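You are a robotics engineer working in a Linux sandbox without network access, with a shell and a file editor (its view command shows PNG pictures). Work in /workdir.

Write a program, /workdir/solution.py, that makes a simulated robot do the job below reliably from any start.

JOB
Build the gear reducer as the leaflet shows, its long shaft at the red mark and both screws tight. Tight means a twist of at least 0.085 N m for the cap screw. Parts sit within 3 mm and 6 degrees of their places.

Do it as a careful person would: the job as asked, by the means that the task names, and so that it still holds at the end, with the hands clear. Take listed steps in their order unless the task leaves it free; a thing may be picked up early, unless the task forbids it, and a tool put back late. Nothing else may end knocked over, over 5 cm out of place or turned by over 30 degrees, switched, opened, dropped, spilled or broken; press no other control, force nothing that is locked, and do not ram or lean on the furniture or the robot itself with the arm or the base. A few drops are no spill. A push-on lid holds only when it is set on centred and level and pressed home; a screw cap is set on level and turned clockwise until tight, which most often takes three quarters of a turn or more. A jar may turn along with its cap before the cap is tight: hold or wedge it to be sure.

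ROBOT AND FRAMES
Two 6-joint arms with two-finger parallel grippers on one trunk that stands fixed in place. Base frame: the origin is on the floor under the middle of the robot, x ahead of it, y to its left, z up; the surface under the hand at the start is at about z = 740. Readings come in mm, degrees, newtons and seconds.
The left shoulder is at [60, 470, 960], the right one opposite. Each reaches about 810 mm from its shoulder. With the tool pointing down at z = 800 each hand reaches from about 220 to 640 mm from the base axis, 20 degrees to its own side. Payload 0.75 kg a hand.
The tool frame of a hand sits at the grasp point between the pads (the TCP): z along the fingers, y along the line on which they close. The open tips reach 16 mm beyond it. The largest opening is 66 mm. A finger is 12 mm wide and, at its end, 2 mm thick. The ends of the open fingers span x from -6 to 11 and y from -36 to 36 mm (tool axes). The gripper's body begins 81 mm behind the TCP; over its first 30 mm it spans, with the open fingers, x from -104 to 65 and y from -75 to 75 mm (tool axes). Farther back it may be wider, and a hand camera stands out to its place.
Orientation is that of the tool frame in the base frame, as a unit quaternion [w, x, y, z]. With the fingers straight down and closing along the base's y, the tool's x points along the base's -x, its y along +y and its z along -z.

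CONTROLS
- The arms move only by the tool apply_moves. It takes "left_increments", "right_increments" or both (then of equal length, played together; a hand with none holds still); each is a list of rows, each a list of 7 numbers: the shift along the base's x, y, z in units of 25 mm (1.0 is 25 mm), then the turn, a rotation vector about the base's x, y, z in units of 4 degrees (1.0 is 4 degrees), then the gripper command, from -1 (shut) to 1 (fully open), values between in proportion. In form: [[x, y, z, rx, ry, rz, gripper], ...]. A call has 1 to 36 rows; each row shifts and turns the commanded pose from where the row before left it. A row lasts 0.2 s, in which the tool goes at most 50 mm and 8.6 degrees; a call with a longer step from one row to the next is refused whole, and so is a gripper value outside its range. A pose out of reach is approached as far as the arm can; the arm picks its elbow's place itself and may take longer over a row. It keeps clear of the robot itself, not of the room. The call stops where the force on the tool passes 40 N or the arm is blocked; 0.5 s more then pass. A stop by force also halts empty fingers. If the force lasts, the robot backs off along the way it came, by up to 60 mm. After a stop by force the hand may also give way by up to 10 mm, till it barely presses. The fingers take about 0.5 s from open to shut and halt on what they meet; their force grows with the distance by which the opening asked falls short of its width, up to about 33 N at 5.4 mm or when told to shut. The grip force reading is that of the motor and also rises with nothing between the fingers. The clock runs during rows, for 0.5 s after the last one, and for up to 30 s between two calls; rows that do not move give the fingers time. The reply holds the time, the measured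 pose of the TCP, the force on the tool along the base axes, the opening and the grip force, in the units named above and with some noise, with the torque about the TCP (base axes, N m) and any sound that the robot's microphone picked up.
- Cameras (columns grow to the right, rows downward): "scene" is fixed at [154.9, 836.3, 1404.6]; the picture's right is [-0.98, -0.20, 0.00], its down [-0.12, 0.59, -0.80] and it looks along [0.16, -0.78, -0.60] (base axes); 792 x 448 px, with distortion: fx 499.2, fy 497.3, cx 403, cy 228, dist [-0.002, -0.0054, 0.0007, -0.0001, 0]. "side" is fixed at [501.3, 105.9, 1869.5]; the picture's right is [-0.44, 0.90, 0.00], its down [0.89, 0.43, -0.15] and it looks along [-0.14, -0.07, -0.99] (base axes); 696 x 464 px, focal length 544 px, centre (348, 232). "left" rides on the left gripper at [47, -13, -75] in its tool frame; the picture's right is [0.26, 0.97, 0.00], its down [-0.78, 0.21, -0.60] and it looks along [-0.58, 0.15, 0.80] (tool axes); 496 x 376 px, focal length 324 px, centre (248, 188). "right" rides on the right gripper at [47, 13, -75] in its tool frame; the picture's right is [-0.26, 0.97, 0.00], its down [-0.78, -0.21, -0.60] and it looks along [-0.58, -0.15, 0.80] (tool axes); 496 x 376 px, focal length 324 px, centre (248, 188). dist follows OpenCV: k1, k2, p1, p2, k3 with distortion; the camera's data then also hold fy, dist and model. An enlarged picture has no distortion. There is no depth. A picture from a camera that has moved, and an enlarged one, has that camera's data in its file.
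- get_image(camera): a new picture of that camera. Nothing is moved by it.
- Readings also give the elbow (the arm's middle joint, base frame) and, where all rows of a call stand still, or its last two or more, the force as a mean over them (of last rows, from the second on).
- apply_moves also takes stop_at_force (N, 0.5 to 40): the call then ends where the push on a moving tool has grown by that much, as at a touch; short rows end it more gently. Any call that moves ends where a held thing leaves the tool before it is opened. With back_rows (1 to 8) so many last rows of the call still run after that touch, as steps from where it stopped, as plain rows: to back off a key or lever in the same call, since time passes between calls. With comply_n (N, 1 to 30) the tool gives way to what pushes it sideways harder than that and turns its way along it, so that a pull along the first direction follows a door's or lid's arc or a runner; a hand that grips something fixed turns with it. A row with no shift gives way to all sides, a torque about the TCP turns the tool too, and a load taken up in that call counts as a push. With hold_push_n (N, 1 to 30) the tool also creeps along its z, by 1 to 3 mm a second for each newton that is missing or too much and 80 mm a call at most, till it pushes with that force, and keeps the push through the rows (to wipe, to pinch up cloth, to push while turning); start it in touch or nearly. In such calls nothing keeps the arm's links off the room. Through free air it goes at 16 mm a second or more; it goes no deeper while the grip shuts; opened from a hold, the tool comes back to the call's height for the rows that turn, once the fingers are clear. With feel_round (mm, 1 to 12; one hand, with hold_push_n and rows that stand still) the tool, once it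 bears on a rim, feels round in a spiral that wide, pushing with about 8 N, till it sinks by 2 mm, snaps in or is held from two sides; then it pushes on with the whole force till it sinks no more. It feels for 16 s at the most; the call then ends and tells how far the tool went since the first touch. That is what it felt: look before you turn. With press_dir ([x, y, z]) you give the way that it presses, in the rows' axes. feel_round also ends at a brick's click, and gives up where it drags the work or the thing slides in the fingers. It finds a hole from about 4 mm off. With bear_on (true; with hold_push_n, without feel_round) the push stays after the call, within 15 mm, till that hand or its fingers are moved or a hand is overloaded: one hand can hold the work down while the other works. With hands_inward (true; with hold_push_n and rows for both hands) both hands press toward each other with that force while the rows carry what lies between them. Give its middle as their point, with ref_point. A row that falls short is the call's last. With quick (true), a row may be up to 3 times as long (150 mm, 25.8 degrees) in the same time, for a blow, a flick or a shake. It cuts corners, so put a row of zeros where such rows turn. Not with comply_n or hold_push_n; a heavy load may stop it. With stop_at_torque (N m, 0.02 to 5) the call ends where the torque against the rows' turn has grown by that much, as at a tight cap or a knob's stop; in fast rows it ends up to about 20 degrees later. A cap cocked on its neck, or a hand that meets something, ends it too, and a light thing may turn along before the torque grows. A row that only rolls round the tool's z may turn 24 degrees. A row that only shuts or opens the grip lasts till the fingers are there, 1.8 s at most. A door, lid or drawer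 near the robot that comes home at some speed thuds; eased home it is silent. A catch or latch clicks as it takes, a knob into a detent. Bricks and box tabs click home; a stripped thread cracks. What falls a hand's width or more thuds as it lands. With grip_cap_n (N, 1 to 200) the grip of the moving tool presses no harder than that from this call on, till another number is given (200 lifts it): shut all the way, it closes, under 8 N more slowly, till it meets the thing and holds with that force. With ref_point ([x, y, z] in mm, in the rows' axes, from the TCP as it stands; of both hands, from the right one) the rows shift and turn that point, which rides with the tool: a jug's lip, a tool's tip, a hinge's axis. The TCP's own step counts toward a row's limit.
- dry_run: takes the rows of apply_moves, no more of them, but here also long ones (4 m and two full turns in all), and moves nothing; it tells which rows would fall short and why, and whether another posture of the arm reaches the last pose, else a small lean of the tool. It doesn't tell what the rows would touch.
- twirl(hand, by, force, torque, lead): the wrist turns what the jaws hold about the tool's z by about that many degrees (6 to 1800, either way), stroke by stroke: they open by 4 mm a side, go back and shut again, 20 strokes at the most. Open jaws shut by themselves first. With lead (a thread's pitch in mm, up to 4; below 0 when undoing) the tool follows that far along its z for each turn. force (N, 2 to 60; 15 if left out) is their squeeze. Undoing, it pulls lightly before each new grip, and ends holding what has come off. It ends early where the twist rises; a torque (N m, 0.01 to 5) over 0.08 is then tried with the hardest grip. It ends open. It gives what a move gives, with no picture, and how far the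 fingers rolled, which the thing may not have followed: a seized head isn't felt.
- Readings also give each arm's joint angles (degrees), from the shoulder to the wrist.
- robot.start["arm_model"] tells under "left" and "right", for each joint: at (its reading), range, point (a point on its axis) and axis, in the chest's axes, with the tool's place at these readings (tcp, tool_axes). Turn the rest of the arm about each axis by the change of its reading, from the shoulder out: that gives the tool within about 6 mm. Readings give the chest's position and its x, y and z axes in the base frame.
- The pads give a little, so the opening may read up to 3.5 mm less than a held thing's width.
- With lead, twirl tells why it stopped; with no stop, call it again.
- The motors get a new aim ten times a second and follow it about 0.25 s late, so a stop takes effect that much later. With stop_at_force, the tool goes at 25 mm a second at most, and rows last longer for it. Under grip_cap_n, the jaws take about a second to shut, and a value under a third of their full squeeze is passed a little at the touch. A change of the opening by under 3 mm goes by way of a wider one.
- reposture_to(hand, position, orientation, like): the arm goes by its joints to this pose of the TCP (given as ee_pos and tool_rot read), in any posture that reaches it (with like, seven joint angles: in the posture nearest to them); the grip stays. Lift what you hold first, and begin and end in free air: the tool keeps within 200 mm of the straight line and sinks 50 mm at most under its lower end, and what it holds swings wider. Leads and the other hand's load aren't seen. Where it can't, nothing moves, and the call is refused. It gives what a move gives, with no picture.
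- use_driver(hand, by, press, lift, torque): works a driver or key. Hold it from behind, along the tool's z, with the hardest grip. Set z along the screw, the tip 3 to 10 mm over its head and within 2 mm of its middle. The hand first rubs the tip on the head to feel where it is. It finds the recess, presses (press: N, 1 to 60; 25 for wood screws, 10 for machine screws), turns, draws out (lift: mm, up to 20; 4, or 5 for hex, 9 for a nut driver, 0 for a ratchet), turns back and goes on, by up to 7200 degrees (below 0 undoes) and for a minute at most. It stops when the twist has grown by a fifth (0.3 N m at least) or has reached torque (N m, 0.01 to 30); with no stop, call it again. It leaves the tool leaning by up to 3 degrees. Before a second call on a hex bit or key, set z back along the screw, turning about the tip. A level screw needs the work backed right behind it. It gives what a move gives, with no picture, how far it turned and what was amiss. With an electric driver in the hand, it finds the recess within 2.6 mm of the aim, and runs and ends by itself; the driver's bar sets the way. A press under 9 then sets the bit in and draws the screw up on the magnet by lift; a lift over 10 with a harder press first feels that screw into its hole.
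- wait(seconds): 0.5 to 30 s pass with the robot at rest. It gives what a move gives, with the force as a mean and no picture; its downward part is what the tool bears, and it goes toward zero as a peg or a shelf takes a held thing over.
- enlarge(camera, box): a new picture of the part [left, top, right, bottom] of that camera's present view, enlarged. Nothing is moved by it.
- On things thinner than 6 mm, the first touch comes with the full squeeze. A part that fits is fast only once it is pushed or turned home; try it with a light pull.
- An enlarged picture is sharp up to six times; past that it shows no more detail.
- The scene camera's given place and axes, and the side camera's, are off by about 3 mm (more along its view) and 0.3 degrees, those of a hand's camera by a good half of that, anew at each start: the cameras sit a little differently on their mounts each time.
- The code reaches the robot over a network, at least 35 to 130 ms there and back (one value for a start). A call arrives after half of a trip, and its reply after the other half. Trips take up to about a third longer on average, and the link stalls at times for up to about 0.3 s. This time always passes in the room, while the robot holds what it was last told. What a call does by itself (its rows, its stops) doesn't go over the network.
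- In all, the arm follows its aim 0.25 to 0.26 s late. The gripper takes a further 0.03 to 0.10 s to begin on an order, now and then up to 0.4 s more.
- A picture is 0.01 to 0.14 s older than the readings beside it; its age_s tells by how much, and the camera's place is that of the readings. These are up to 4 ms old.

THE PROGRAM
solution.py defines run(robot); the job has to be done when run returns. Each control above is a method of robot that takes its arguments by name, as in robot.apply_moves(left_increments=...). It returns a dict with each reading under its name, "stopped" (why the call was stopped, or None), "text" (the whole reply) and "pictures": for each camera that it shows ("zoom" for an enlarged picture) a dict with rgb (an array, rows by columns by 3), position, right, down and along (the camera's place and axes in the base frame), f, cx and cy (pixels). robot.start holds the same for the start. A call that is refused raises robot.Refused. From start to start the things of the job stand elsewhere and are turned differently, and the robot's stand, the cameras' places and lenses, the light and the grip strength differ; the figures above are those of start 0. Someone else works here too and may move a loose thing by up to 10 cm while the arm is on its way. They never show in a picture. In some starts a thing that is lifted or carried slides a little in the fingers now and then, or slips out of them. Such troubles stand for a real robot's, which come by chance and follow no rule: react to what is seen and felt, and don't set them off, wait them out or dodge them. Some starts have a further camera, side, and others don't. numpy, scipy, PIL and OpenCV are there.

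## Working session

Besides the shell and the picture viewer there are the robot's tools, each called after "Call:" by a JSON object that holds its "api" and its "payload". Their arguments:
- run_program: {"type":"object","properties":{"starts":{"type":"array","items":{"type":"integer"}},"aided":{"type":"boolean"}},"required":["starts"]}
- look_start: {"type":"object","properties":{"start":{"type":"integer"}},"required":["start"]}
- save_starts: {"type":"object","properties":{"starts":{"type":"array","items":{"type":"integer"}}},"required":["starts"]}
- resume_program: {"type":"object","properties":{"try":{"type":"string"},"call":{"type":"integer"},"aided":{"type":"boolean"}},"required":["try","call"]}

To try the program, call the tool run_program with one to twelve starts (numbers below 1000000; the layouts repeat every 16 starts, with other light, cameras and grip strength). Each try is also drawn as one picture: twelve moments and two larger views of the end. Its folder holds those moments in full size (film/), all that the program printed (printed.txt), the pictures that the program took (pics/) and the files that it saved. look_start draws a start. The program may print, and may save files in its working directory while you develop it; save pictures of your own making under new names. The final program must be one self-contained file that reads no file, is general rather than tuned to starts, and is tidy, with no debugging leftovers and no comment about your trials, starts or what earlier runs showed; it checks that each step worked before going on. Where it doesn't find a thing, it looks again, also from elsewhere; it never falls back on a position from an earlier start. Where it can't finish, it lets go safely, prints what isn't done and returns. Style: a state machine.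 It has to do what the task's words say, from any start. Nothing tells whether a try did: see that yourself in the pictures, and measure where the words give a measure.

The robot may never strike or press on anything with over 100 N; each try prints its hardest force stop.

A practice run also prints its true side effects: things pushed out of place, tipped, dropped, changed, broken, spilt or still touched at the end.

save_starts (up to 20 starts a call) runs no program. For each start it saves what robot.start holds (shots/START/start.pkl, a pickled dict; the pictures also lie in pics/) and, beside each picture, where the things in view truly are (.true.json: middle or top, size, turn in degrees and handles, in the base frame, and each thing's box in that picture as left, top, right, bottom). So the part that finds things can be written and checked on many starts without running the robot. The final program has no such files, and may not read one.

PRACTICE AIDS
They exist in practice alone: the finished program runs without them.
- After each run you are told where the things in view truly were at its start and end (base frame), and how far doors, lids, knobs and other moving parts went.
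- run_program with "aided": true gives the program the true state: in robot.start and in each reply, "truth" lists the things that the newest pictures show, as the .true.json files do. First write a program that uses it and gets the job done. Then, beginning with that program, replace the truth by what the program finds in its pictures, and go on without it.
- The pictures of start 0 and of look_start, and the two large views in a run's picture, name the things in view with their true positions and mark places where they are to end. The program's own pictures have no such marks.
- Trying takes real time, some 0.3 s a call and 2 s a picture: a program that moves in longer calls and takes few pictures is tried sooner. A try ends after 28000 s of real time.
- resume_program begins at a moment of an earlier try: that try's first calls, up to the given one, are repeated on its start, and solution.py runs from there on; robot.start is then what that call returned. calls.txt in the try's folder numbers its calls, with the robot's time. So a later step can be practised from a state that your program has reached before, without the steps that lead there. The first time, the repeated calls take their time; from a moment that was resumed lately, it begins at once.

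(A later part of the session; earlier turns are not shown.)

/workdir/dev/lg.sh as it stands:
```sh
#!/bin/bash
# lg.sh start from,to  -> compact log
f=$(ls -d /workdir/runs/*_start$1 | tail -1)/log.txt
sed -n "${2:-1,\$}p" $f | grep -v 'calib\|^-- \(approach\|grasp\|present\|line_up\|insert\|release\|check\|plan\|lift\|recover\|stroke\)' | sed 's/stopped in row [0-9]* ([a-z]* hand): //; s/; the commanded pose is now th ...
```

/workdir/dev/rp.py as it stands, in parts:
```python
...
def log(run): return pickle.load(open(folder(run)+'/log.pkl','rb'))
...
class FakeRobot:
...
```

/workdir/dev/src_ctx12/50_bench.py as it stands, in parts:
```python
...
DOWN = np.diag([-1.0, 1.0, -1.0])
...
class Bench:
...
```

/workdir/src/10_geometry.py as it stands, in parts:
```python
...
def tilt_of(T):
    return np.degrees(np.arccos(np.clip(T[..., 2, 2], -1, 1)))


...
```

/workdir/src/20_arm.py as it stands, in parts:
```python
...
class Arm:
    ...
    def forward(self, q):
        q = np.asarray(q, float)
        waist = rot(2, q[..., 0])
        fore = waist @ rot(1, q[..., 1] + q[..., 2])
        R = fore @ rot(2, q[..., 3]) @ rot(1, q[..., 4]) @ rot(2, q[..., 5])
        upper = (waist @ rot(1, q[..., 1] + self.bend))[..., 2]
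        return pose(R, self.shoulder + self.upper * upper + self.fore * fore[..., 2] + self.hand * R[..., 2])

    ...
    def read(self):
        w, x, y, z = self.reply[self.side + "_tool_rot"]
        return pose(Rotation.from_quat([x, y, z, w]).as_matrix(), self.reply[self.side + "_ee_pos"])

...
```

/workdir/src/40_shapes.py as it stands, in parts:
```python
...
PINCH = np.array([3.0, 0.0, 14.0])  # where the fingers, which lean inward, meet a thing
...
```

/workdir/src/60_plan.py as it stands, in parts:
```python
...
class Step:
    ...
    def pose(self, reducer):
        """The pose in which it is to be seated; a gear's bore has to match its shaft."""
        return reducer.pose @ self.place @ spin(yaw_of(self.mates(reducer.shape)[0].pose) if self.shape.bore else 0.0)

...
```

View /tmp/a.png

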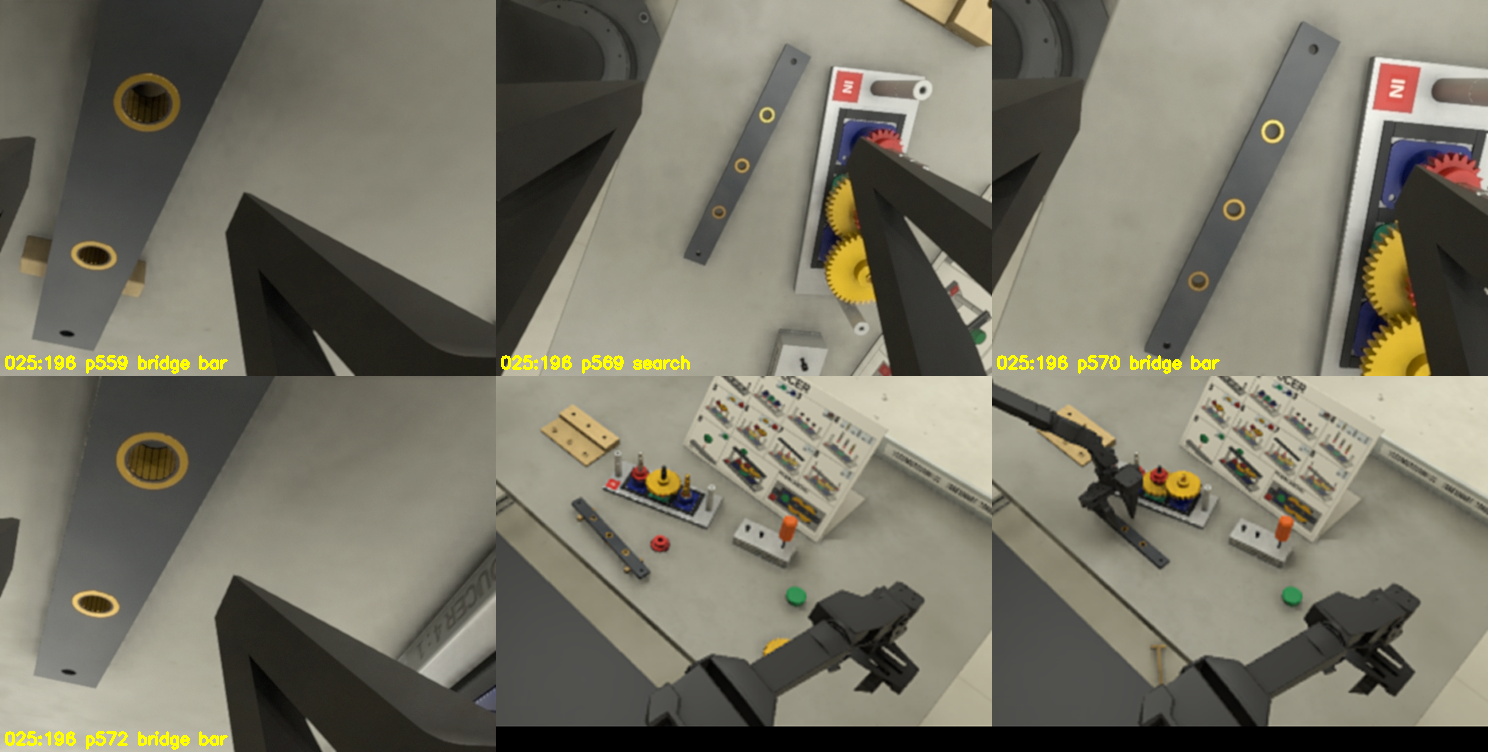

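```bash
cd /workdir; cat > dev/tg.py <<'E'
import re,sys,glob
for n in sys.argv[2:]:
    f=glob.glob(f'/workdir/runs/{sys.argv[1]}_start{n}/log.txt')[0];on=False;out='';txt=''
    for l in open(f):
        w=l.replace('[',' ').replace(']',' ').split()
        if not w: continue
        if w[0]=='=====': 
            on=w[1]=='strokes'
            if on: out+=f'\n{n} {w[2][0]} p{float(w[3]):.0f} {float(w[4])-float(w[5]):.0f}deg: '
        if not on: continue
        if w[0]=='stroke':
            s='!' if 'torque' in l else 'L' if 'left the' in l else '?' if 'None' not in l else ''
            out+=f' {float(w[1]):.1f}/{float(w[3]):.0f}/{float(w[10])*100:.0f}{s}'+(f'o{w[4]}' if float(w[4])<8 else '')
        if w[0]=='!!!!': out+=' <'+l[13:45].strip()+'>'
    print(out)
E
grep -m3 "^  stroke" runs/025_start192/log.txt; python3 dev/tg.py 025 192 193 195 196 197 199 203 206 207
```

```text
  stroke 6.34 280.19 280.19 8.7 [-0.2 -2.1 0. ] [-0.06, 0.01, 0.06] None
  stroke 5.62 560.15 279.96 8.7 [0.6 -0.4 0.2] [0.05, 0.12, 0.05] None
  stroke 4.61 840.22 280.07 9.1 [0.5 -1.7 0.6] [-0.03, -0.02, 0.08] None

192 l p0 280deg:  6.3/280/6 5.6/280/5 4.6/280/8 3.9/280/4 3.1/280/-4 2.3/280/8 1.7/280/1 1.4/279/8 0.0/279/9 0.9/226/-7!
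192 r p0 280deg:  5.0/280/3 4.6/280/1 3.5/280/1 2.8/280/5 1.9/280/0 1.3/280/-1 1.0/280/-1 0.0/279/4 0.0/61/-8! 0.0/81/-4!

193 r p35 110deg:  6.5/110/0 6.3/110/6 6.0/110/11o7.8 5.8/110/3 5.0/110/7 5.1/110/6 4.8/110/3 4.6/110/7 4.3/110/10o7.7 4.0/110/2 3.5/110/4 3.1/110/3 2.9/110/7 2.6/110/1 2.4/110/7 1.9/110/2 1.8/110/4o7.6 1.2/110/6 1.2/109/10o7.7 0.3/95/-3Lo0.2 1.4/103/-6Lo0.3 1.3/110/9 0.3/110/9 0.2/110/9
193 l p20 140deg:  7.7/140/2 7.5/140/1 7.3/140/8 7.0/140/3 6.7/140/2 6.2/140/3 5.4/140/6 5.4/140/5o7.7 5.2/140/4o7.7 4.6/140/7o7.3 4.3/140/5 3.9/140/3 3.5/140/3o7.6 3.1/140/3 2.7/140/5 1.9/140/8 1.9/139/10o7.8 1.9/140/16 2.1/37/-5! <'the left hand met something on>
193 l p20 150deg:  3.0/29/-13!o7.8

195 l p25 130deg:  6.5/130/1 5.9/130/6 5.7/130/4 5.4/130/6 5.0/130/6 4.7/130/-2 4.2/130/7o7.6 4.1/130/8o7.9 3.5/130/8 3.3/130/4 3.0/130/8 2.5/130/6 2.2/130/4 1.7/130/5 1.3/130/1 0.0/130/4 0.0/130/8 0.0/45/-4! 0.0/130/7 0.0/130/8
195 r p0 280deg:  6.4/280/1 5.5/280/0 4.5/280/1 3.8/280/-2 2.6/280/3 2.0/280/4 1.7/280/-2o7.7 1.2/234/-2! 0.0/43/-8!o7.9

196 l p0 280deg:  7.6/280/1 6.8/280/-2 5.5/280/2 5.2/280/1 4.4/280/0 3.8/280/1 3.0/280/1 2.4/280/8 2.0/280/8 2.2/226/-6! 2.1/37/-7!
196 r p45 70deg:  7.4/70/6o7.5 7.6/70/9o7.8 7.2/70/2o7.9 6.6/70/6o7.6 6.9/70/3o7.7 6.7/70/9o7.8 6.5/70/4o7.8 6.2/70/5o7.8 6.2/70/7o7.8 5.8/70/2o7.8 5.7/70/7o7.5 5.5/70/7o7.9 5.4/70/6o7.9 5.2/70/7o7.9 5.0/70/8o7.9 4.6/70/6o7.8 4.6/70/5 4.6/70/7o7.9 4.6/70/9 4.2/70/3o7.8 4.1/70/7o7.5 4.0/70/4o7.3 3.9/70/8o7.8 3.7/70/9o7.9 3.2/70/5o7.9 3.1/70/6o7.8 3.0/70/2o7.8 2.9/70/6 2.6/70/9o7.7 2.6/70/7o7.7 2.3/70/4o7.8 2.2/70/8o7.6 1.8/70/6o7.5 2.3/70/7o7.5 2.0/70/7o7.7 1.7/70/5o7.9 1.6/51/-1Lo0.0 1.2/49/-2Lo0.0 1.5/70/7 1.4/52/0Lo0.0 1.5/61/0Lo0.0 1.2/56/0Lo0.2 1.0/54/-1Lo0.0 1.4/60/-2Lo0.0 1.2/71/5 1.7/60/0Lo0.0

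197 l p0 280deg:  6.8/280/1 6.2/280/0 4.9/280/-1 3.8/280/3 3.4/280/0 2.6/280/-1 2.2/280/3o7.8 2.1/279/7 1.4/40/-7! 1.4/42/-7!
197 r p35 110deg:  7.5/110/4 7.0/110/5 <"the screw's head wasn't caught">
197 r p30 110deg:  7.4/110/5 7.4/111/1 6.9/110/5 6.5/110/3 6.3/110/6o7.7 6.0/110/2 5.7/110/6o7.4 5.5/110/6 4.8/110/3 4.8/110/6 4.4/110/6 4.2/110/6 3.7/110/4 3.5/110/6 3.4/110/6o7.6 3.1/110/4 2.5/110/6o7.6 2.4/110/1 2.2/110/6 2.3/102/-2Lo0.0 2.4/110/11 2.0/110/12 2.2/110/12 1.9/110/9 2.2/110/10 2.2/110/12 2.4/110/13 2.1/110/10 2.3/25/1!o7.4 2.4/51/3Lo0.1 <'the right hand met something on>
197 r p30 110deg:  3.5/110/9 3.5/110/8 3.4/50/-5Lo0.0 <'the right hand met something on>
197 r p30 110deg:  3.8/110/13 3.6/63/5Lo0.1 3.8/56/0Lo0.1 3.8/110/13 3.7/110/13 3.6/51/-3Lo0.0 4.0/51/-2Lo0.1

199 r p0 280deg:  5.6/280/0 4.7/280/0 3.8/280/3 3.1/280/2 1.9/280/-1 1.4/280/-3 0.8/280/5 0.0/280/5 0.0/23/-6! 0.0/23/-9!
199 r p30 110deg:  8.6/110/4 8.6/110/5 8.3/110/6 8.1/110/6 7.5/110/2 7.5/110/5 6.9/110/4 7.1/110/3 6.5/110/4 6.5/110/5 6.0/110/5 5.9/110/8 5.5/110/5 5.1/110/10 4.6/111/3 4.8/111/6o7.5 4.5/111/7 3.9/110/6 4.2/111/3 3.6/110/12 3.7/58/-1Lo0.0 3.6/62/0Lo0.0 <"the screw's head wasn't caught">
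199 r p30 110deg:  3.2/110/13 3.6/110/13 3.6/63/0Lo0.2 4.1/64/1Lo0.0 3.5/64/1Lo0.1 <"the screw's head wasn't caught">
199 r p30 110deg:  3.4/110/8 3.5/110/15 3.8/65/-1Lo0.0 3.9/74/4Lo0.0 3.9/110/15 3.6/110/13 3.5/110/10o7.9 3.6/68/-2Lo0.1 4.0/77/0Lo0.0 3.5/110/11o7.6 3.5/110/8 3.4/65/0Lo0.0 3.9/63/-1Lo0.0 3.6/78/3Lo0.0 0.8/67/-5Lo0.4 4.0/110/13

203 r p0 280deg:  6.6/280/2 5.7/280/2 4.7/280/1 3.9/280/2 3.7/280/3 2.5/280/3 1.9/280/3 1.5/231/-12!o7.6 0.5/97/3Lo0.0 0.9/244/1!o0.0
203 r p0 280deg:  6.9/280/3 7.0/280/3o7.7 5.4/280/4 4.8/280/4 3.8/279/7 3.5/280/4 3.0/280/0 2.3/279/12 1.5/37/-3! 1.6/37/-5!o7.9

206 r p0 280deg:  <"the screw's head wasn't caught">
206 r p0 280deg:  6.5/280/4 5.5/280/3 4.5/30/1Lo0.0 4.7/280/0o7.8 3.6/280/2 2.3/280/2 2.7/279/1 1.6/280/1 1.1/279/14 0.7/35/-5! 0.0/31/-5!
206 l p0 280deg:  5.8/280/-3 5.7/280/0 4.3/280/0 3.6/280/-5 3.4/280/0 2.6/280/4 1.6/280/-1 1.6/267/-8!o7.6 0.0/32/-6!

207 l p25 140deg:  7.3/140/6 7.3/140/5o7.5 6.6/140/7 6.5/140/4 6.3/140/9 5.7/140/7 5.4/140/-4 5.0/140/10 4.0/140/3 3.9/140/5 3.6/140/4 3.0/140/-2 2.8/140/6 2.3/140/2 1.8/140/8 1.8/140/12 1.3/1/-7! 1.7/0/8!
207 r p0 280deg:  5.3/280/5 4.5/280/2 3.3/280/0 2.6/280/2 2.4/280/-1 1.2/280/0 1.1/280/2 0.0/244/-13!o7.7 0.0/9/-8!
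```

```bash
cd /workdir; cat > /tmp/f.py <<'E'
exec(open('/workdir/dev/rp.py').read())
for n in (192,193,195,196,197,199,203,206,207):
    M=log('025:%d'%n)['moves']; b=Bench(FakeRobot(n)); last=None; s=''
    for m in M:
        if m[5]==45 and not m[9]:
            arm=b.arms[m[0]=='right']; T=arm.forward(m[4]); p=tilt_of(T@pose(DOWN))
            pin=PINCH-np.clip(6*T[2,0],-3.5,3.5)*np.array([1,0,0]); r=-(T[:3,:3]@pin)/1000
            Mz=m[8][2]+np.cross(r,m[7])[2]
            key=(m[0],round(tilt_of(arm.forward(m[2][-1])@pose(DOWN))/8))
            if key[0]!=last: s+=f'\n{n} {m[0][0]} p{p:.0f}: '; last=key[0]
            done=abs(m[4]-m[2][-1]).max()<8
            s+=f'{Mz*100:.0f} ' if done else '. '
    print(s)
E
OMP_NUM_THREADS=1 python3 /tmp/f.py
```

```text
192 l p4: 7 5 8 4 -3 9 2 9 10 . 
192 r p2: 3 2 2 6 1 0 -0 5 . . 

193 r p32: 2 8 13 6 9 7 5 10 12 4 7 6 9 3 9 4 6 9 12 . . 11 11 11 
193 l p20: 2 1 8 3 2 3 6 5 4 7 5 3 3 3 5 8 10 16 . . 

195 l p21: 1 6 4 6 6 -2 7 8 8 4 8 6 4 5 1 4 8 . 7 8 
195 r p1: 2 2 2 -1 5 4 -1 . . 

196 l p2: 2 -1 4 3 0 2 3 9 10 . . 
196 r p46: 8 12 4 9 7 12 6 7 10 5 10 11 9 11 11 9 9 9 12 6 10 8 10 12 10 10 4 10 12 11 7 12 9 9 9 8 . . 9 . . . . . 7 . 

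197 l p1: 2 1 -0 5 1 1 4 7 . . 
197 r p31: 5 7 6 2 6 4 7 3 7 7 4 7 7 7 5 7 7 5 7 2 7 . 12 13 12 10 11 13 14 11 . . 10 9 . 14 . . 14 14 . . 

199 r p0: 1 1 4 3 -0 -3 6 7 . . 6 6 7 8 3 7 5 5 6 7 6 10 6 12 4 8 8 7 4 14 . . 14 14 . . . 10 16 . . 16 14 11 . . 12 9 . . . . 14 

203 r p1: 3 3 3 3 5 5 3 . . . 4 3 5 5 8 5 1 13 . . 

206 r p4: 5 4 . 1 3 3 2 2 14 . . 
206 l p2: -2 0 2 -5 1 6 0 . . 

207 l p29: 7 7 8 6 11 8 -3 11 4 7 5 -1 7 4 10 13 . . 
207 r p4: 6 3 1 2 -0 1 2 . . 
```

```bash
cd /workdir; cat > /tmp/f.py <<'E'
exec(open('/workdir/dev/rp.py').read())
M=log('025:196')['moves'];b=Bench(FakeRobot(196))
k=[i for i,m in enumerate(M) if m[6]=='screw' and m[0]=='right' and m[5]==2]
for m in M[k[0]-3:k[7]+3]:
    a=b.arms[m[0]=='right'];print(f'v{m[5]:.0f}',int(m[9]),'tgt',m[2][-1],'err',m[4]-m[2][-1],'dpos',(a.forward(m[4])-a.forward(m[2][-1]))[:3,3],'F',m[7])
E
OMP_NUM_THREADS=1 python3 /tmp/f.py | sed 's/  */ /g'; grep -n "TEXT" runs/025_start196/log.txt | sed -n 1,30p | cut -c1-200
```

```text
v20 1 tgt [37.72 61.81 25.42 0.79 63.37 -2.7 ] err [ 0.1 -0.19 0.98 -0.2 -0.49 0.14] dpos [-1.17 -0.16 -3.62] F [-3.1 -1.8 0.8]
v20 1 tgt [37.72 61.81 25.42 0.79 63.37 -2.7 ] err [ 0.01 0.5 -0.31 0.04 0.28 0.01] dpos [-0.67 -0.16 -4.32] F [-3.6 -3.6 -1.1]
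v20 1 tgt [37.72 61.81 25.42 0.79 63.37 -2.7 ] err [-0.03 -0.45 1.29 0.12 -0.52 0.05] dpos [-1.17 -0.96 -2.62] F [ 4.9 4.7 -1.3]
v2 0 tgt [37.72 61.6 27.17 0.84 61.83 -2.78] err [-0. -0.72 0.6 -0.21 -0.89 -0.39] dpos [1.93 0.59 6.08] F [-4.2 -3. 4.2]
v4 0 tgt [37.83 62.27 24.12 0.7 64.2 -2.52] err [ 0. 0.23 0.53 -0.04 -0.25 -0.02] dpos [-0.69 -0.7 -6.03] F [-3.7 -2.8 0.1]
v6 0 tgt [37.87 62.8 23.34 0.55 64.61 -2.47] err [-0.02 0.47 -0.75 0.03 0.3 -0.18] dpos [ 0.5 0.19 -1.01] F [-2.8 -2.2 -0.1]
v2 0 tgt [37.87 62.4 25.74 0.6 62.6 -2.58] err [-0.04 -0.44 -0.26 -0.07 0.48 -0.15] dpos [ 0.33 -0.67 6.3 ] F [-0.2 0.7 -0.8]
v4 0 tgt [37.86 61.64 25.35 0.58 63.76 -2.52] err [-0.02 -0.45 0.34 -0.05 -0.45 -0.18] dpos [0.98 0.32 3.9 ] F [ 3.8 3. -2.4]
v6 0 tgt [37.98 57.7 33.97 0.31 57.23 -2.73] err [-0.08 -0.76 1.32 0.13 -0.21 -0.29] dpos [-1.7 -2.07 0.25] F [ 0. -0.5 -1.6]
v2 0 tgt [37.98 57.85 35.29 0.36 55.76 -2.8 ] err [ 0.01 -0.82 0.6 -0.39 -1.08 -0.03] dpos [2.4 0.67 7.55] F [1.8 1.5 1.5]
v4 0 tgt [37.83 58.68 31.76 0.38 58.47 -2.85] err [ 0.03 -0.35 0.07 -0.21 -0.28 -0.21] dpos [0.98 0.41 4.25] F [-7.4 -4.7 -0.9]
v6 0 tgt [37.84 58.21 33.06 0.37 57.35 -2.89] err [-0.08 -0.32 0.02 0.02 -0.3 -0.26] dpos [1.51 0. 4.28] F [ 9. 6.8 -0.6]
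v2 0 tgt [37.84 58.34 34.43 0.42 55.85 -2.97] err [-0.07 -0.4 -0.21 0.14 -0.13 -0.5 ] dpos [1.5 0.64 6.58] F [1.3 0.7 1.9]
v4 0 tgt [37.85 57.96 33.26 0.36 57.4 -2.88] err [-0.1 0.61 -1.46 0.35 0.95 -0.66] dpos [0.82 0.41 1.28] F [-6.7 -4.8 -1.4]
v6 0 tgt [37.83 59.08 31.15 0.37 59.01 -2.81] err [-0.09 -0.51 0.63 0.34 -0.64 -0.73] dpos [0.53 0.35 2.9 ] F [-6. -5. 0.1]
v2 0 tgt [37.83 59.14 32.66 0.41 57.45 -2.89] err [-0.06 -0.54 0.19 -0.17 -0.71 -0.05] dpos [2.53 0.39 6.5 ] F [0.8 1.1 3.9]
v4 0 tgt [38.05 58.12 32.75 0.24 58.37 -2.58] err [ 0.01 0.47 -1.54 -0.14 0.89 -0.05] dpos [1.32 0.67 3.6 ] F [ 5.7 3.3 -2.2]
v6 0 tgt [38. 62.25 24.3 0.28 64.56 -2.34] err [-0.12 1.38 -3.01 0.25 1.67 -0.21] dpos [1.37 0.31 1.34] F [-1.2 -0.8 0. ]
v2 0 tgt [38. 61.92 26.57 0.33 62.62 -2.44] err [-0.1 -0.04 -1.09 0.03 0.62 -0.13] dpos [ 1.69 -0.05 7.05] F [-2. -1.2 -1.7]
v4 0 tgt [37.74 62.61 23.3 0.42 65.21 -2.6 ] err [-0.2 0.61 -1.65 0.24 0.48 -0.36] dpos [2.71 0.02 3.25] F [3. 2.8 0.5]
v6 0 tgt [37.75 68.32 11.83 0.26 72.25 -2.28] err [-0.16 -1.91 4.94 -0.13 -2.65 -0.23] dpos [ 0.74 -2.42 -6.26] F [-1.7 -1. -1. ]
v2 0 tgt [37.75 68.29 13.5 0.28 70.62 -2.35] err [-0.12 -2.05 3.03 0.1 -2.02 -0.53] dpos [2.05 0.13 7.4 ] F [-1.3 -1.2 2.4]
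v4 0 tgt [37.8 68.18 11.83 0.23 72.39 -2.22] err [-0.18 -2.39 5.44 0.14 -3.71 -0.63] dpos [ 2.46 -0.27 -2.19] F [3.8 3.3 2.5]
v6 0 tgt [37.82 68.21 11.83 0.2 72.43 -2.2 ] err [-0.24 -2.12 4.82 0.34 -3.35 -0.71] dpos [ 2.58 -0.3 -1.82] F [4.1 3.3 1.3]
v2 0 tgt [37.82 65.42 19.06 0.27 67.99 -2.39] err [-0.15 0.83 -5.23 -0.1 2.35 -0.38] dpos [ 4.57 0.9 21.98] F [0.6 0.1 4.5]
v7 1 tgt [37.85 68.01 11.83 0.18 72.62 -2.16] err [-0.1 -1.86 2.85 -0.03 -1.79 -0.52] dpos [ 1.82 -0.19 5.88] F [-1.6 -2.5 1.1]
v20 1 tgt [37.85 66.77 14.81 0.21 70.88 -2.24] err [-0.14 -1.24 2.64 0.28 -1.44 -0.35] dpos [ 0.25 -0.84 -0.65] F [-1.8 -2.6 0.5]
440:      TEXT 564 heard: thud, thud | stopped in row 10 (left hand): the held thing left the tool; the commanded pose is now the measured one
705:      TEXT 936 stopped in row 18 (left hand): the torque grew by the amount asked; the commanded pose is now the measured one
709:      TEXT 944 stopped in row 6 (left hand): the torque grew by the amount asked; the commanded pose is now the measured one
827:      TEXT 1184 stopped in row 7 (right hand): the held thing left the tool; the commanded pose is now the measured one
831:      TEXT 1192 stopped in row 7 (right hand): the held thing left the tool; the commanded pose is now the measured one
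838:      TEXT 1206 stopped in row 7 (right hand): the held thing left the tool; the commanded pose is now the measured one
842:      TEXT 1214 stopped in row 8 (right hand): the held thing left the tool; the commanded pose is now the measured one
846:      TEXT 1222 stopped in row 8 (right hand): the held thing left the tool; the commanded pose is now the measured one
850:      TEXT 1229 stopped in row 7 (right hand): the held thing left the tool; the commanded pose is now the measured one
854:      TEXT 1237 stopped in row 7 (right hand): the held thing left the tool; the commanded pose is now the measured one
861:      TEXT 1252 stopped in row 8 (right hand): the held thing left the tool; the commanded pose is now the measured one
```

```bash
cd /workdir; f=runs/025_start197/log.txt; k=$(grep -n "===== leg bridge" $f | head -1 | cut -d: -f1); dev/lg.sh 197 $k,$((k+165)) 130 | grep -v "^touch\|^more" | awk '/^dip/{n++; if($2>3 && $2<11) next} {print}' | head -100
```

```text
===== leg bridge bar left 3.02 pitch 25 0 [399 2 751.6] False
inspect bridge bar 0.85 111 [0 0 0 -1.1 1.6 0.3] -86.71 p586 [([397, 1, 757], -87, 0)]
grasp [-0.2 -0.2 -0.2 0.6 1 0.3] 27.9
held 0.84 107 [-0.2 -0.3 0.2 2 0.1 1.1] 27.9 p593
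base 0.75 44 [0.1 -0.4 2.1 -4.5 -1.5 -0.8] p594
part long shaft 0 0 [-59.7 0.7 122 ] 153.15 was [-59.7 0.7] -176.85 p595
part short shaft 0.49 25 [0.6 -0.4 105.5] 129.3 was [-0.5 -1 ] 131.03 p596
part stepped shaft 0.53 29 [62.6 1.3 104.4] 84.91 was [58.6 0.8] 92.46 p597
held 0.86 115 [-0.3 0 0 0 0 0 ] 27.9 p599
base 0 0 [0 0 0 0 0 -1.2] p600
dip 0 30 [0 0] [0.2 0.2 -0.1 -0.5 0.6 32.7] [-0.1 -0.1 0.1 1.4 -0.4 25.3] [2.6 -1.3 2.6]
dip 0 20 [0 0] [-0.1 -0.1 0.1 1.4 -0.4 25.3] [-0.6 -0.6 0.2 2.8 -2.3 22.2] [2.5 -1.7 6.9]
dip 1 20 [-1.8 1.2] [0 0.1 0.1 -1.4 1.3 23.9] [-1.2 -1 0.2 2 -2.6 21.8] [5.5 -3.2 9.1]
held 0.87 118 [0.1 8.5 0.3 0 0 0.3] 27.6 p610
dip 2 20 [-1.4 3 ] [-0.5 -0.5 -0.2 -0.5 0.6 28.3] [-1 -0.6 0.2 0.3 1.1 22.3] [-0.7 -0.3 6.1]
dip 3 20 [-2.3 -0.7] [-0.1 -0.3 0.1 -0.7 -1.3 24.3] [-0.7 -0.5 0 -0.6 -2 21.5] [-0.5 0 4.8]
held 0.88 131 [0.8 8.4 0 0.9 0 0.1] 27.7 p620
held 0.72 118 [-2.6 8.7 0.1 -5 -0.2 1.5] 28.1 p630
held 0.73 114 [-0.6 3.1 -0.1 -6.4 -0.1 0.6] 27.5 p640
dip 11 20 [-6 3] [-0.8 -0.9 0.1 -1.4 0.8 31.7] [-1.4 -1.8 -0.2 0.5 -1 32.2] [-2.6 2.5 15.7]
held 0.69 106 [0 0.1 0 -0.6 0 0 ] 27.5 p643
inserted [-1.4 -1.8 -0.2 0.3 -0.5 32.2]
!!!! Jam('the bridge bar hangs 32 mm above its place')
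held 0.67 89 [-0.1 -0.1 0.1 -0.1 0.1 0 ] 27.5 p647
base 0.79 41 [0 0.3 -1.8 -0.6 3 -0.4] p648
part long shaft 0.64 35 [-56.7 0.4 122.1] -174.88 was [-59.7 0.7] -176.85 p649
part short shaft 0.93 13 [-2.5 1.1 104.4] 107.65 was [-0.5 -1 ] 131.03 p650
part stepped shaft 0 0 [58.6 0.8 105 ] 62.46 was [58.6 0.8] 92.46 p651
held 0.71 95 [-0.6 0 0 -0.7 0 0.1] 27.5 p653
base 0 0 [0 0 0 0 0 -0.8] p654
dip 0 30 [0 0] [0.3 0.3 0.5 -0.3 0.1 32.1] [-0.8 -0.5 0 1.3 -1.6 32.7] [-1.5 1.7 5.2]
dip 1 30 [-0.7 1.8] [0 0 0 -0.6 1.8 32.2] [-0.5 -0.4 0.3 1.1 1.2 32.3] [-2.8 1.9 5.9]
held 0.73 116 [-0.4 0 0.1 -0.6 0 0.1] 27.5 p662
dip 2 30 [-2.4 -0.2] [-0.3 -0.2 0.1 0.6 -2 35.8] [-0.6 -0.6 0.1 -0.2 -1.5 32.2] [-3.7 2.1 7.5]
dip 3 30 [-3 0.7] [0.1 0 -0.1 -2.1 0.4 31.7] [-0.6 -0.9 -0.1 -0.7 -0.8 32.3] [-2.8 1.8 7.5]
held 0.72 115 [-0.1 0 0 -0.2 0 0 ] 27.5 p672
held 0.68 107 [0 0 0 0.1 0 0 ] 27.5 p682
held 0.72 115 [-0.1 0 0 -0.1 0 0 ] 27.5 p692
dip 11 30 [-1.9 4.1] [0 -0.3 -0.2 -0.3 3.3 32.4] [-0.7 -0.5 -0.2 0.8 2.8 32.5] [-2.7 2.4 8.8]
held 0.71 112 [0.2 0 0 0.2 0 0 ] 27.5 p695
inserted [-0.6 -0.7 -0.2 0.9 2.7 32.5]
!!!! Jam('the bridge bar hangs 32 mm above its place')
held 0.69 95 [2 -0.1 0 7.3 0 -0.4] 27.5 p699
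base 0.79 54 [0.1 0.6 -0.1 -3.3 1 -0.1] p700
part long shaft 0.73 44 [-57.1 0.3 122.8] -171.79 was [-59.7 0.7] -176.85 p701
part short shaft 0.85 17 [-2.8 0.2 104.7] 133.89 was [-0.5 -1 ] 131.03 p702
part stepped shaft 0 0 [58.6 0.8 105 ] 62.46 was [58.6 0.8] 92.46 p703
held 0.75 101 [-0.2 0 0 -0.2 0 0 ] 27.5 p705
base 0 0 [0 0 0 0 0 -0.7] p706
dip 0 30 [0 0] [0.2 0.4 -0.1 -1.2 0.4 30.4] [-0.1 -0.6 -0.1 -0.2 -0.4 26.1] [-1.5 0.5 -0.2]
dip 0 20 [0 0] [0 -0.3 0 -0.2 0.1 24.8] [-0.2 -0.8 0 1.4 -0.2 19.2] [-2.1 1.1 0.4]
dip 1 20 [-1.7 -0.5] [-0.2 -0.2 0.1 -1.7 -0.4 24.8] [-0.4 -0.7 0 -0.1 -1 18.9] [-1.8 1.7 0 ]
dip 0 13 [-1.7 -0.5] [-0.3 -0.6 0 -1 -2 15.2] [-0.6 -0.4 -0.2 -1.1 -1.8 13.7] [-2 2.4 2.6]
dip 1 13 [0.1 1.4] [0.2 -0.1 0.1 0.2 1.6 15.4] [-0.9 -0.8 0.1 1.8 0.7 14.6] [-0.2 0.4 5.1]
held 0.86 125 [1.9 0 0.1 5.3 0.1 -0.4] 27.5 p723
dip 2 13 [-2 1.1] [0 -0.3 0 -2.9 1.9 15.1] [-0.8 -0.9 0 -2 0.2 14.1] [-1.5 1.5 0.6]
dip 3 13 [0.8 -0.6] [-0.2 -0.2 -0.1 0.3 0.2 16.7] [-0.6 -0.3 0 1.3 -1.6 14.1] [-3.8 3 1.6]
held 0.85 132 [0.2 0 0 0.1 0 0 ] 27.5 p733
held 0.82 126 [-0.1 0 0 0 0 0 ] 27.5 p743
held 0.85 131 [0 0 0 0 0 0] 27.5 p753
dip 11 13 [-1.9 3.3] [0.2 -0.3 -0.1 -2 4 16.5] [-0.7 -0.6 0.2 0.1 1.9 14 ] [-2.5 0.9 2.3]
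held 0.85 119 [0 0 0 0 0 0] 27.5 p756
inserted [-0.8 -0.6 0.2 0.1 1.9 14 ]
!!!! Jam('the bridge bar hangs 14 mm above its place')
held 0.82 127 [-0.4 0 -0.1 -0.1 -0.1 0.1] 27.5 p760
base 0.65 66 [-0.1 0.1 0.9 0.7 -1.4 0.1] p761
part long shaft 0.7 43 [-56.9 1.5 122.7] -172.98 was [-57.5 0.3] -171.79 p762
part short shaft 0.64 30 [1.8 -0.3 105.7] 137.64 was [-0.5 -1 ] 131.03 p763
part stepped shaft 0.76 26 [54.9 0.3 104.4] 89.86 was [58.6 0.8] 92.46 p764
held 0.81 109 [0.3 0 0 0.1 0 0 ] 27.5 p766
base 0 0 [0 0 0 0 0 -0.8] p767
dip 0 30 [0 0] [-0.1 0.1 0.1 0.5 0.2 32.2] [-0.7 -0.4 0.1 2 -1.2 31.2] [0.3 -0.7 4.6]
dip 1 30 [-1.7 0.7] [0.1 0 -0.1 -2.1 0.4 32.6] [-0.9 -0.9 0.2 0 -1.2 31.8] [0.9 0.3 5.7]
held 0.77 122 [-0.4 0.1 0.1 -0.1 0.1 0 ] 27.5 p776
dip 2 30 [-0.6 2.5] [0 -0.1 -0.1 0.6 2.4 32.8] [-0.4 -0.6 0.4 1.5 1.1 31.3] [-3.8 2.5 7.5]
dip 3 30 [-0.8 -1.5] [-0.3 -0.5 0.1 0.7 -2.9 36 ] [-0.5 -0.5 0.2 -0.3 -2.6 31.2] [-1.4 2.2 6.3]
held 0.8 127 [0.1 0 0 0 0 0 ] 27.5 p786
held 0.82 129 [0 0 0 0 0 0] 27.5 p796
held 0.82 129 [0 0 0 -0.1 0 0 ] 27.5 p806
dip 11 30 [-4.4 3.2] [0 -0.2 -0.1 -2 1.8 30.8] [-0.9 -1 0.5 -0.3 0.7 31.7] [-0.6 0.3 7.6]
held 0.75 116 [0.4 0 -0.1 0.2 -0.2 0 ] 27.5 p809
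inserted [-0.8 -1.4 0.3 -0.4 0.4 31.7]
!!!! Jam('the bridge bar hangs 32 mm above its place')
-- set_aside l bridge bar t 1330.1 call 810
!!!! "the bridge bar can't be seated with this grip"
-- set_down l bridge bar t 1330.1 call 810
held 0.73 110 [0.1 0.1 0.1 0 0.1 -0.1] 27.5 p813
held 0.74 118 [-0.4 0 0.1 -0.2 0.1 0 ] 27.5 p816
stood [-0.2 -0.2 0.2 -0.4 -0.4 6.2]
inspect bridge bar 0.86 114 [-0.1 -2.1 0 2.2 -1.1 3.9] 40.27 p823 [([374, 249, 748], 40, 3)]
===== leg bridge bar left 8.93 pitch 30 0 [377.2 249.9 739.6] False
inspect bridge bar 0.84 110 [-0.1 -2.1 0 -0.5 0.1 4 ] 40.3 p825 [([374, 249, 748], 40, 3)]
TEXT 830 stops so far: 1, the hardest at 40 N | the force on the tool passed its limit at 40 N (the readings are from after the st
grasp [0.3 -0.2 0.4 -0.7 -0.8 -1.4] 27.8
held 0.82 80 [-2.3 -2.3 -0.3 -0.7 0 4.7] 27.8 p835
base 0.83 48 [0 -0.2 0.3 3.2 -2.3 -0.1] p836
part long shaft 0 0 [-57.7 1.1 122 ] 157.02 was [-57.7 1.1] -172.98 p837
part short shaft 0.44 25 [0.2 -0.3 105.1] 132.09 was [-0.5 -1 ] 131.03 p838
part stepped shaft 0.59 33 [58.6 -1.1 104.5] 88.35 was [57.5 0.2] 89.86 p839
held 0.86 114 [0.4 0.1 0 0 0 -0.1] 27.8 p841
```

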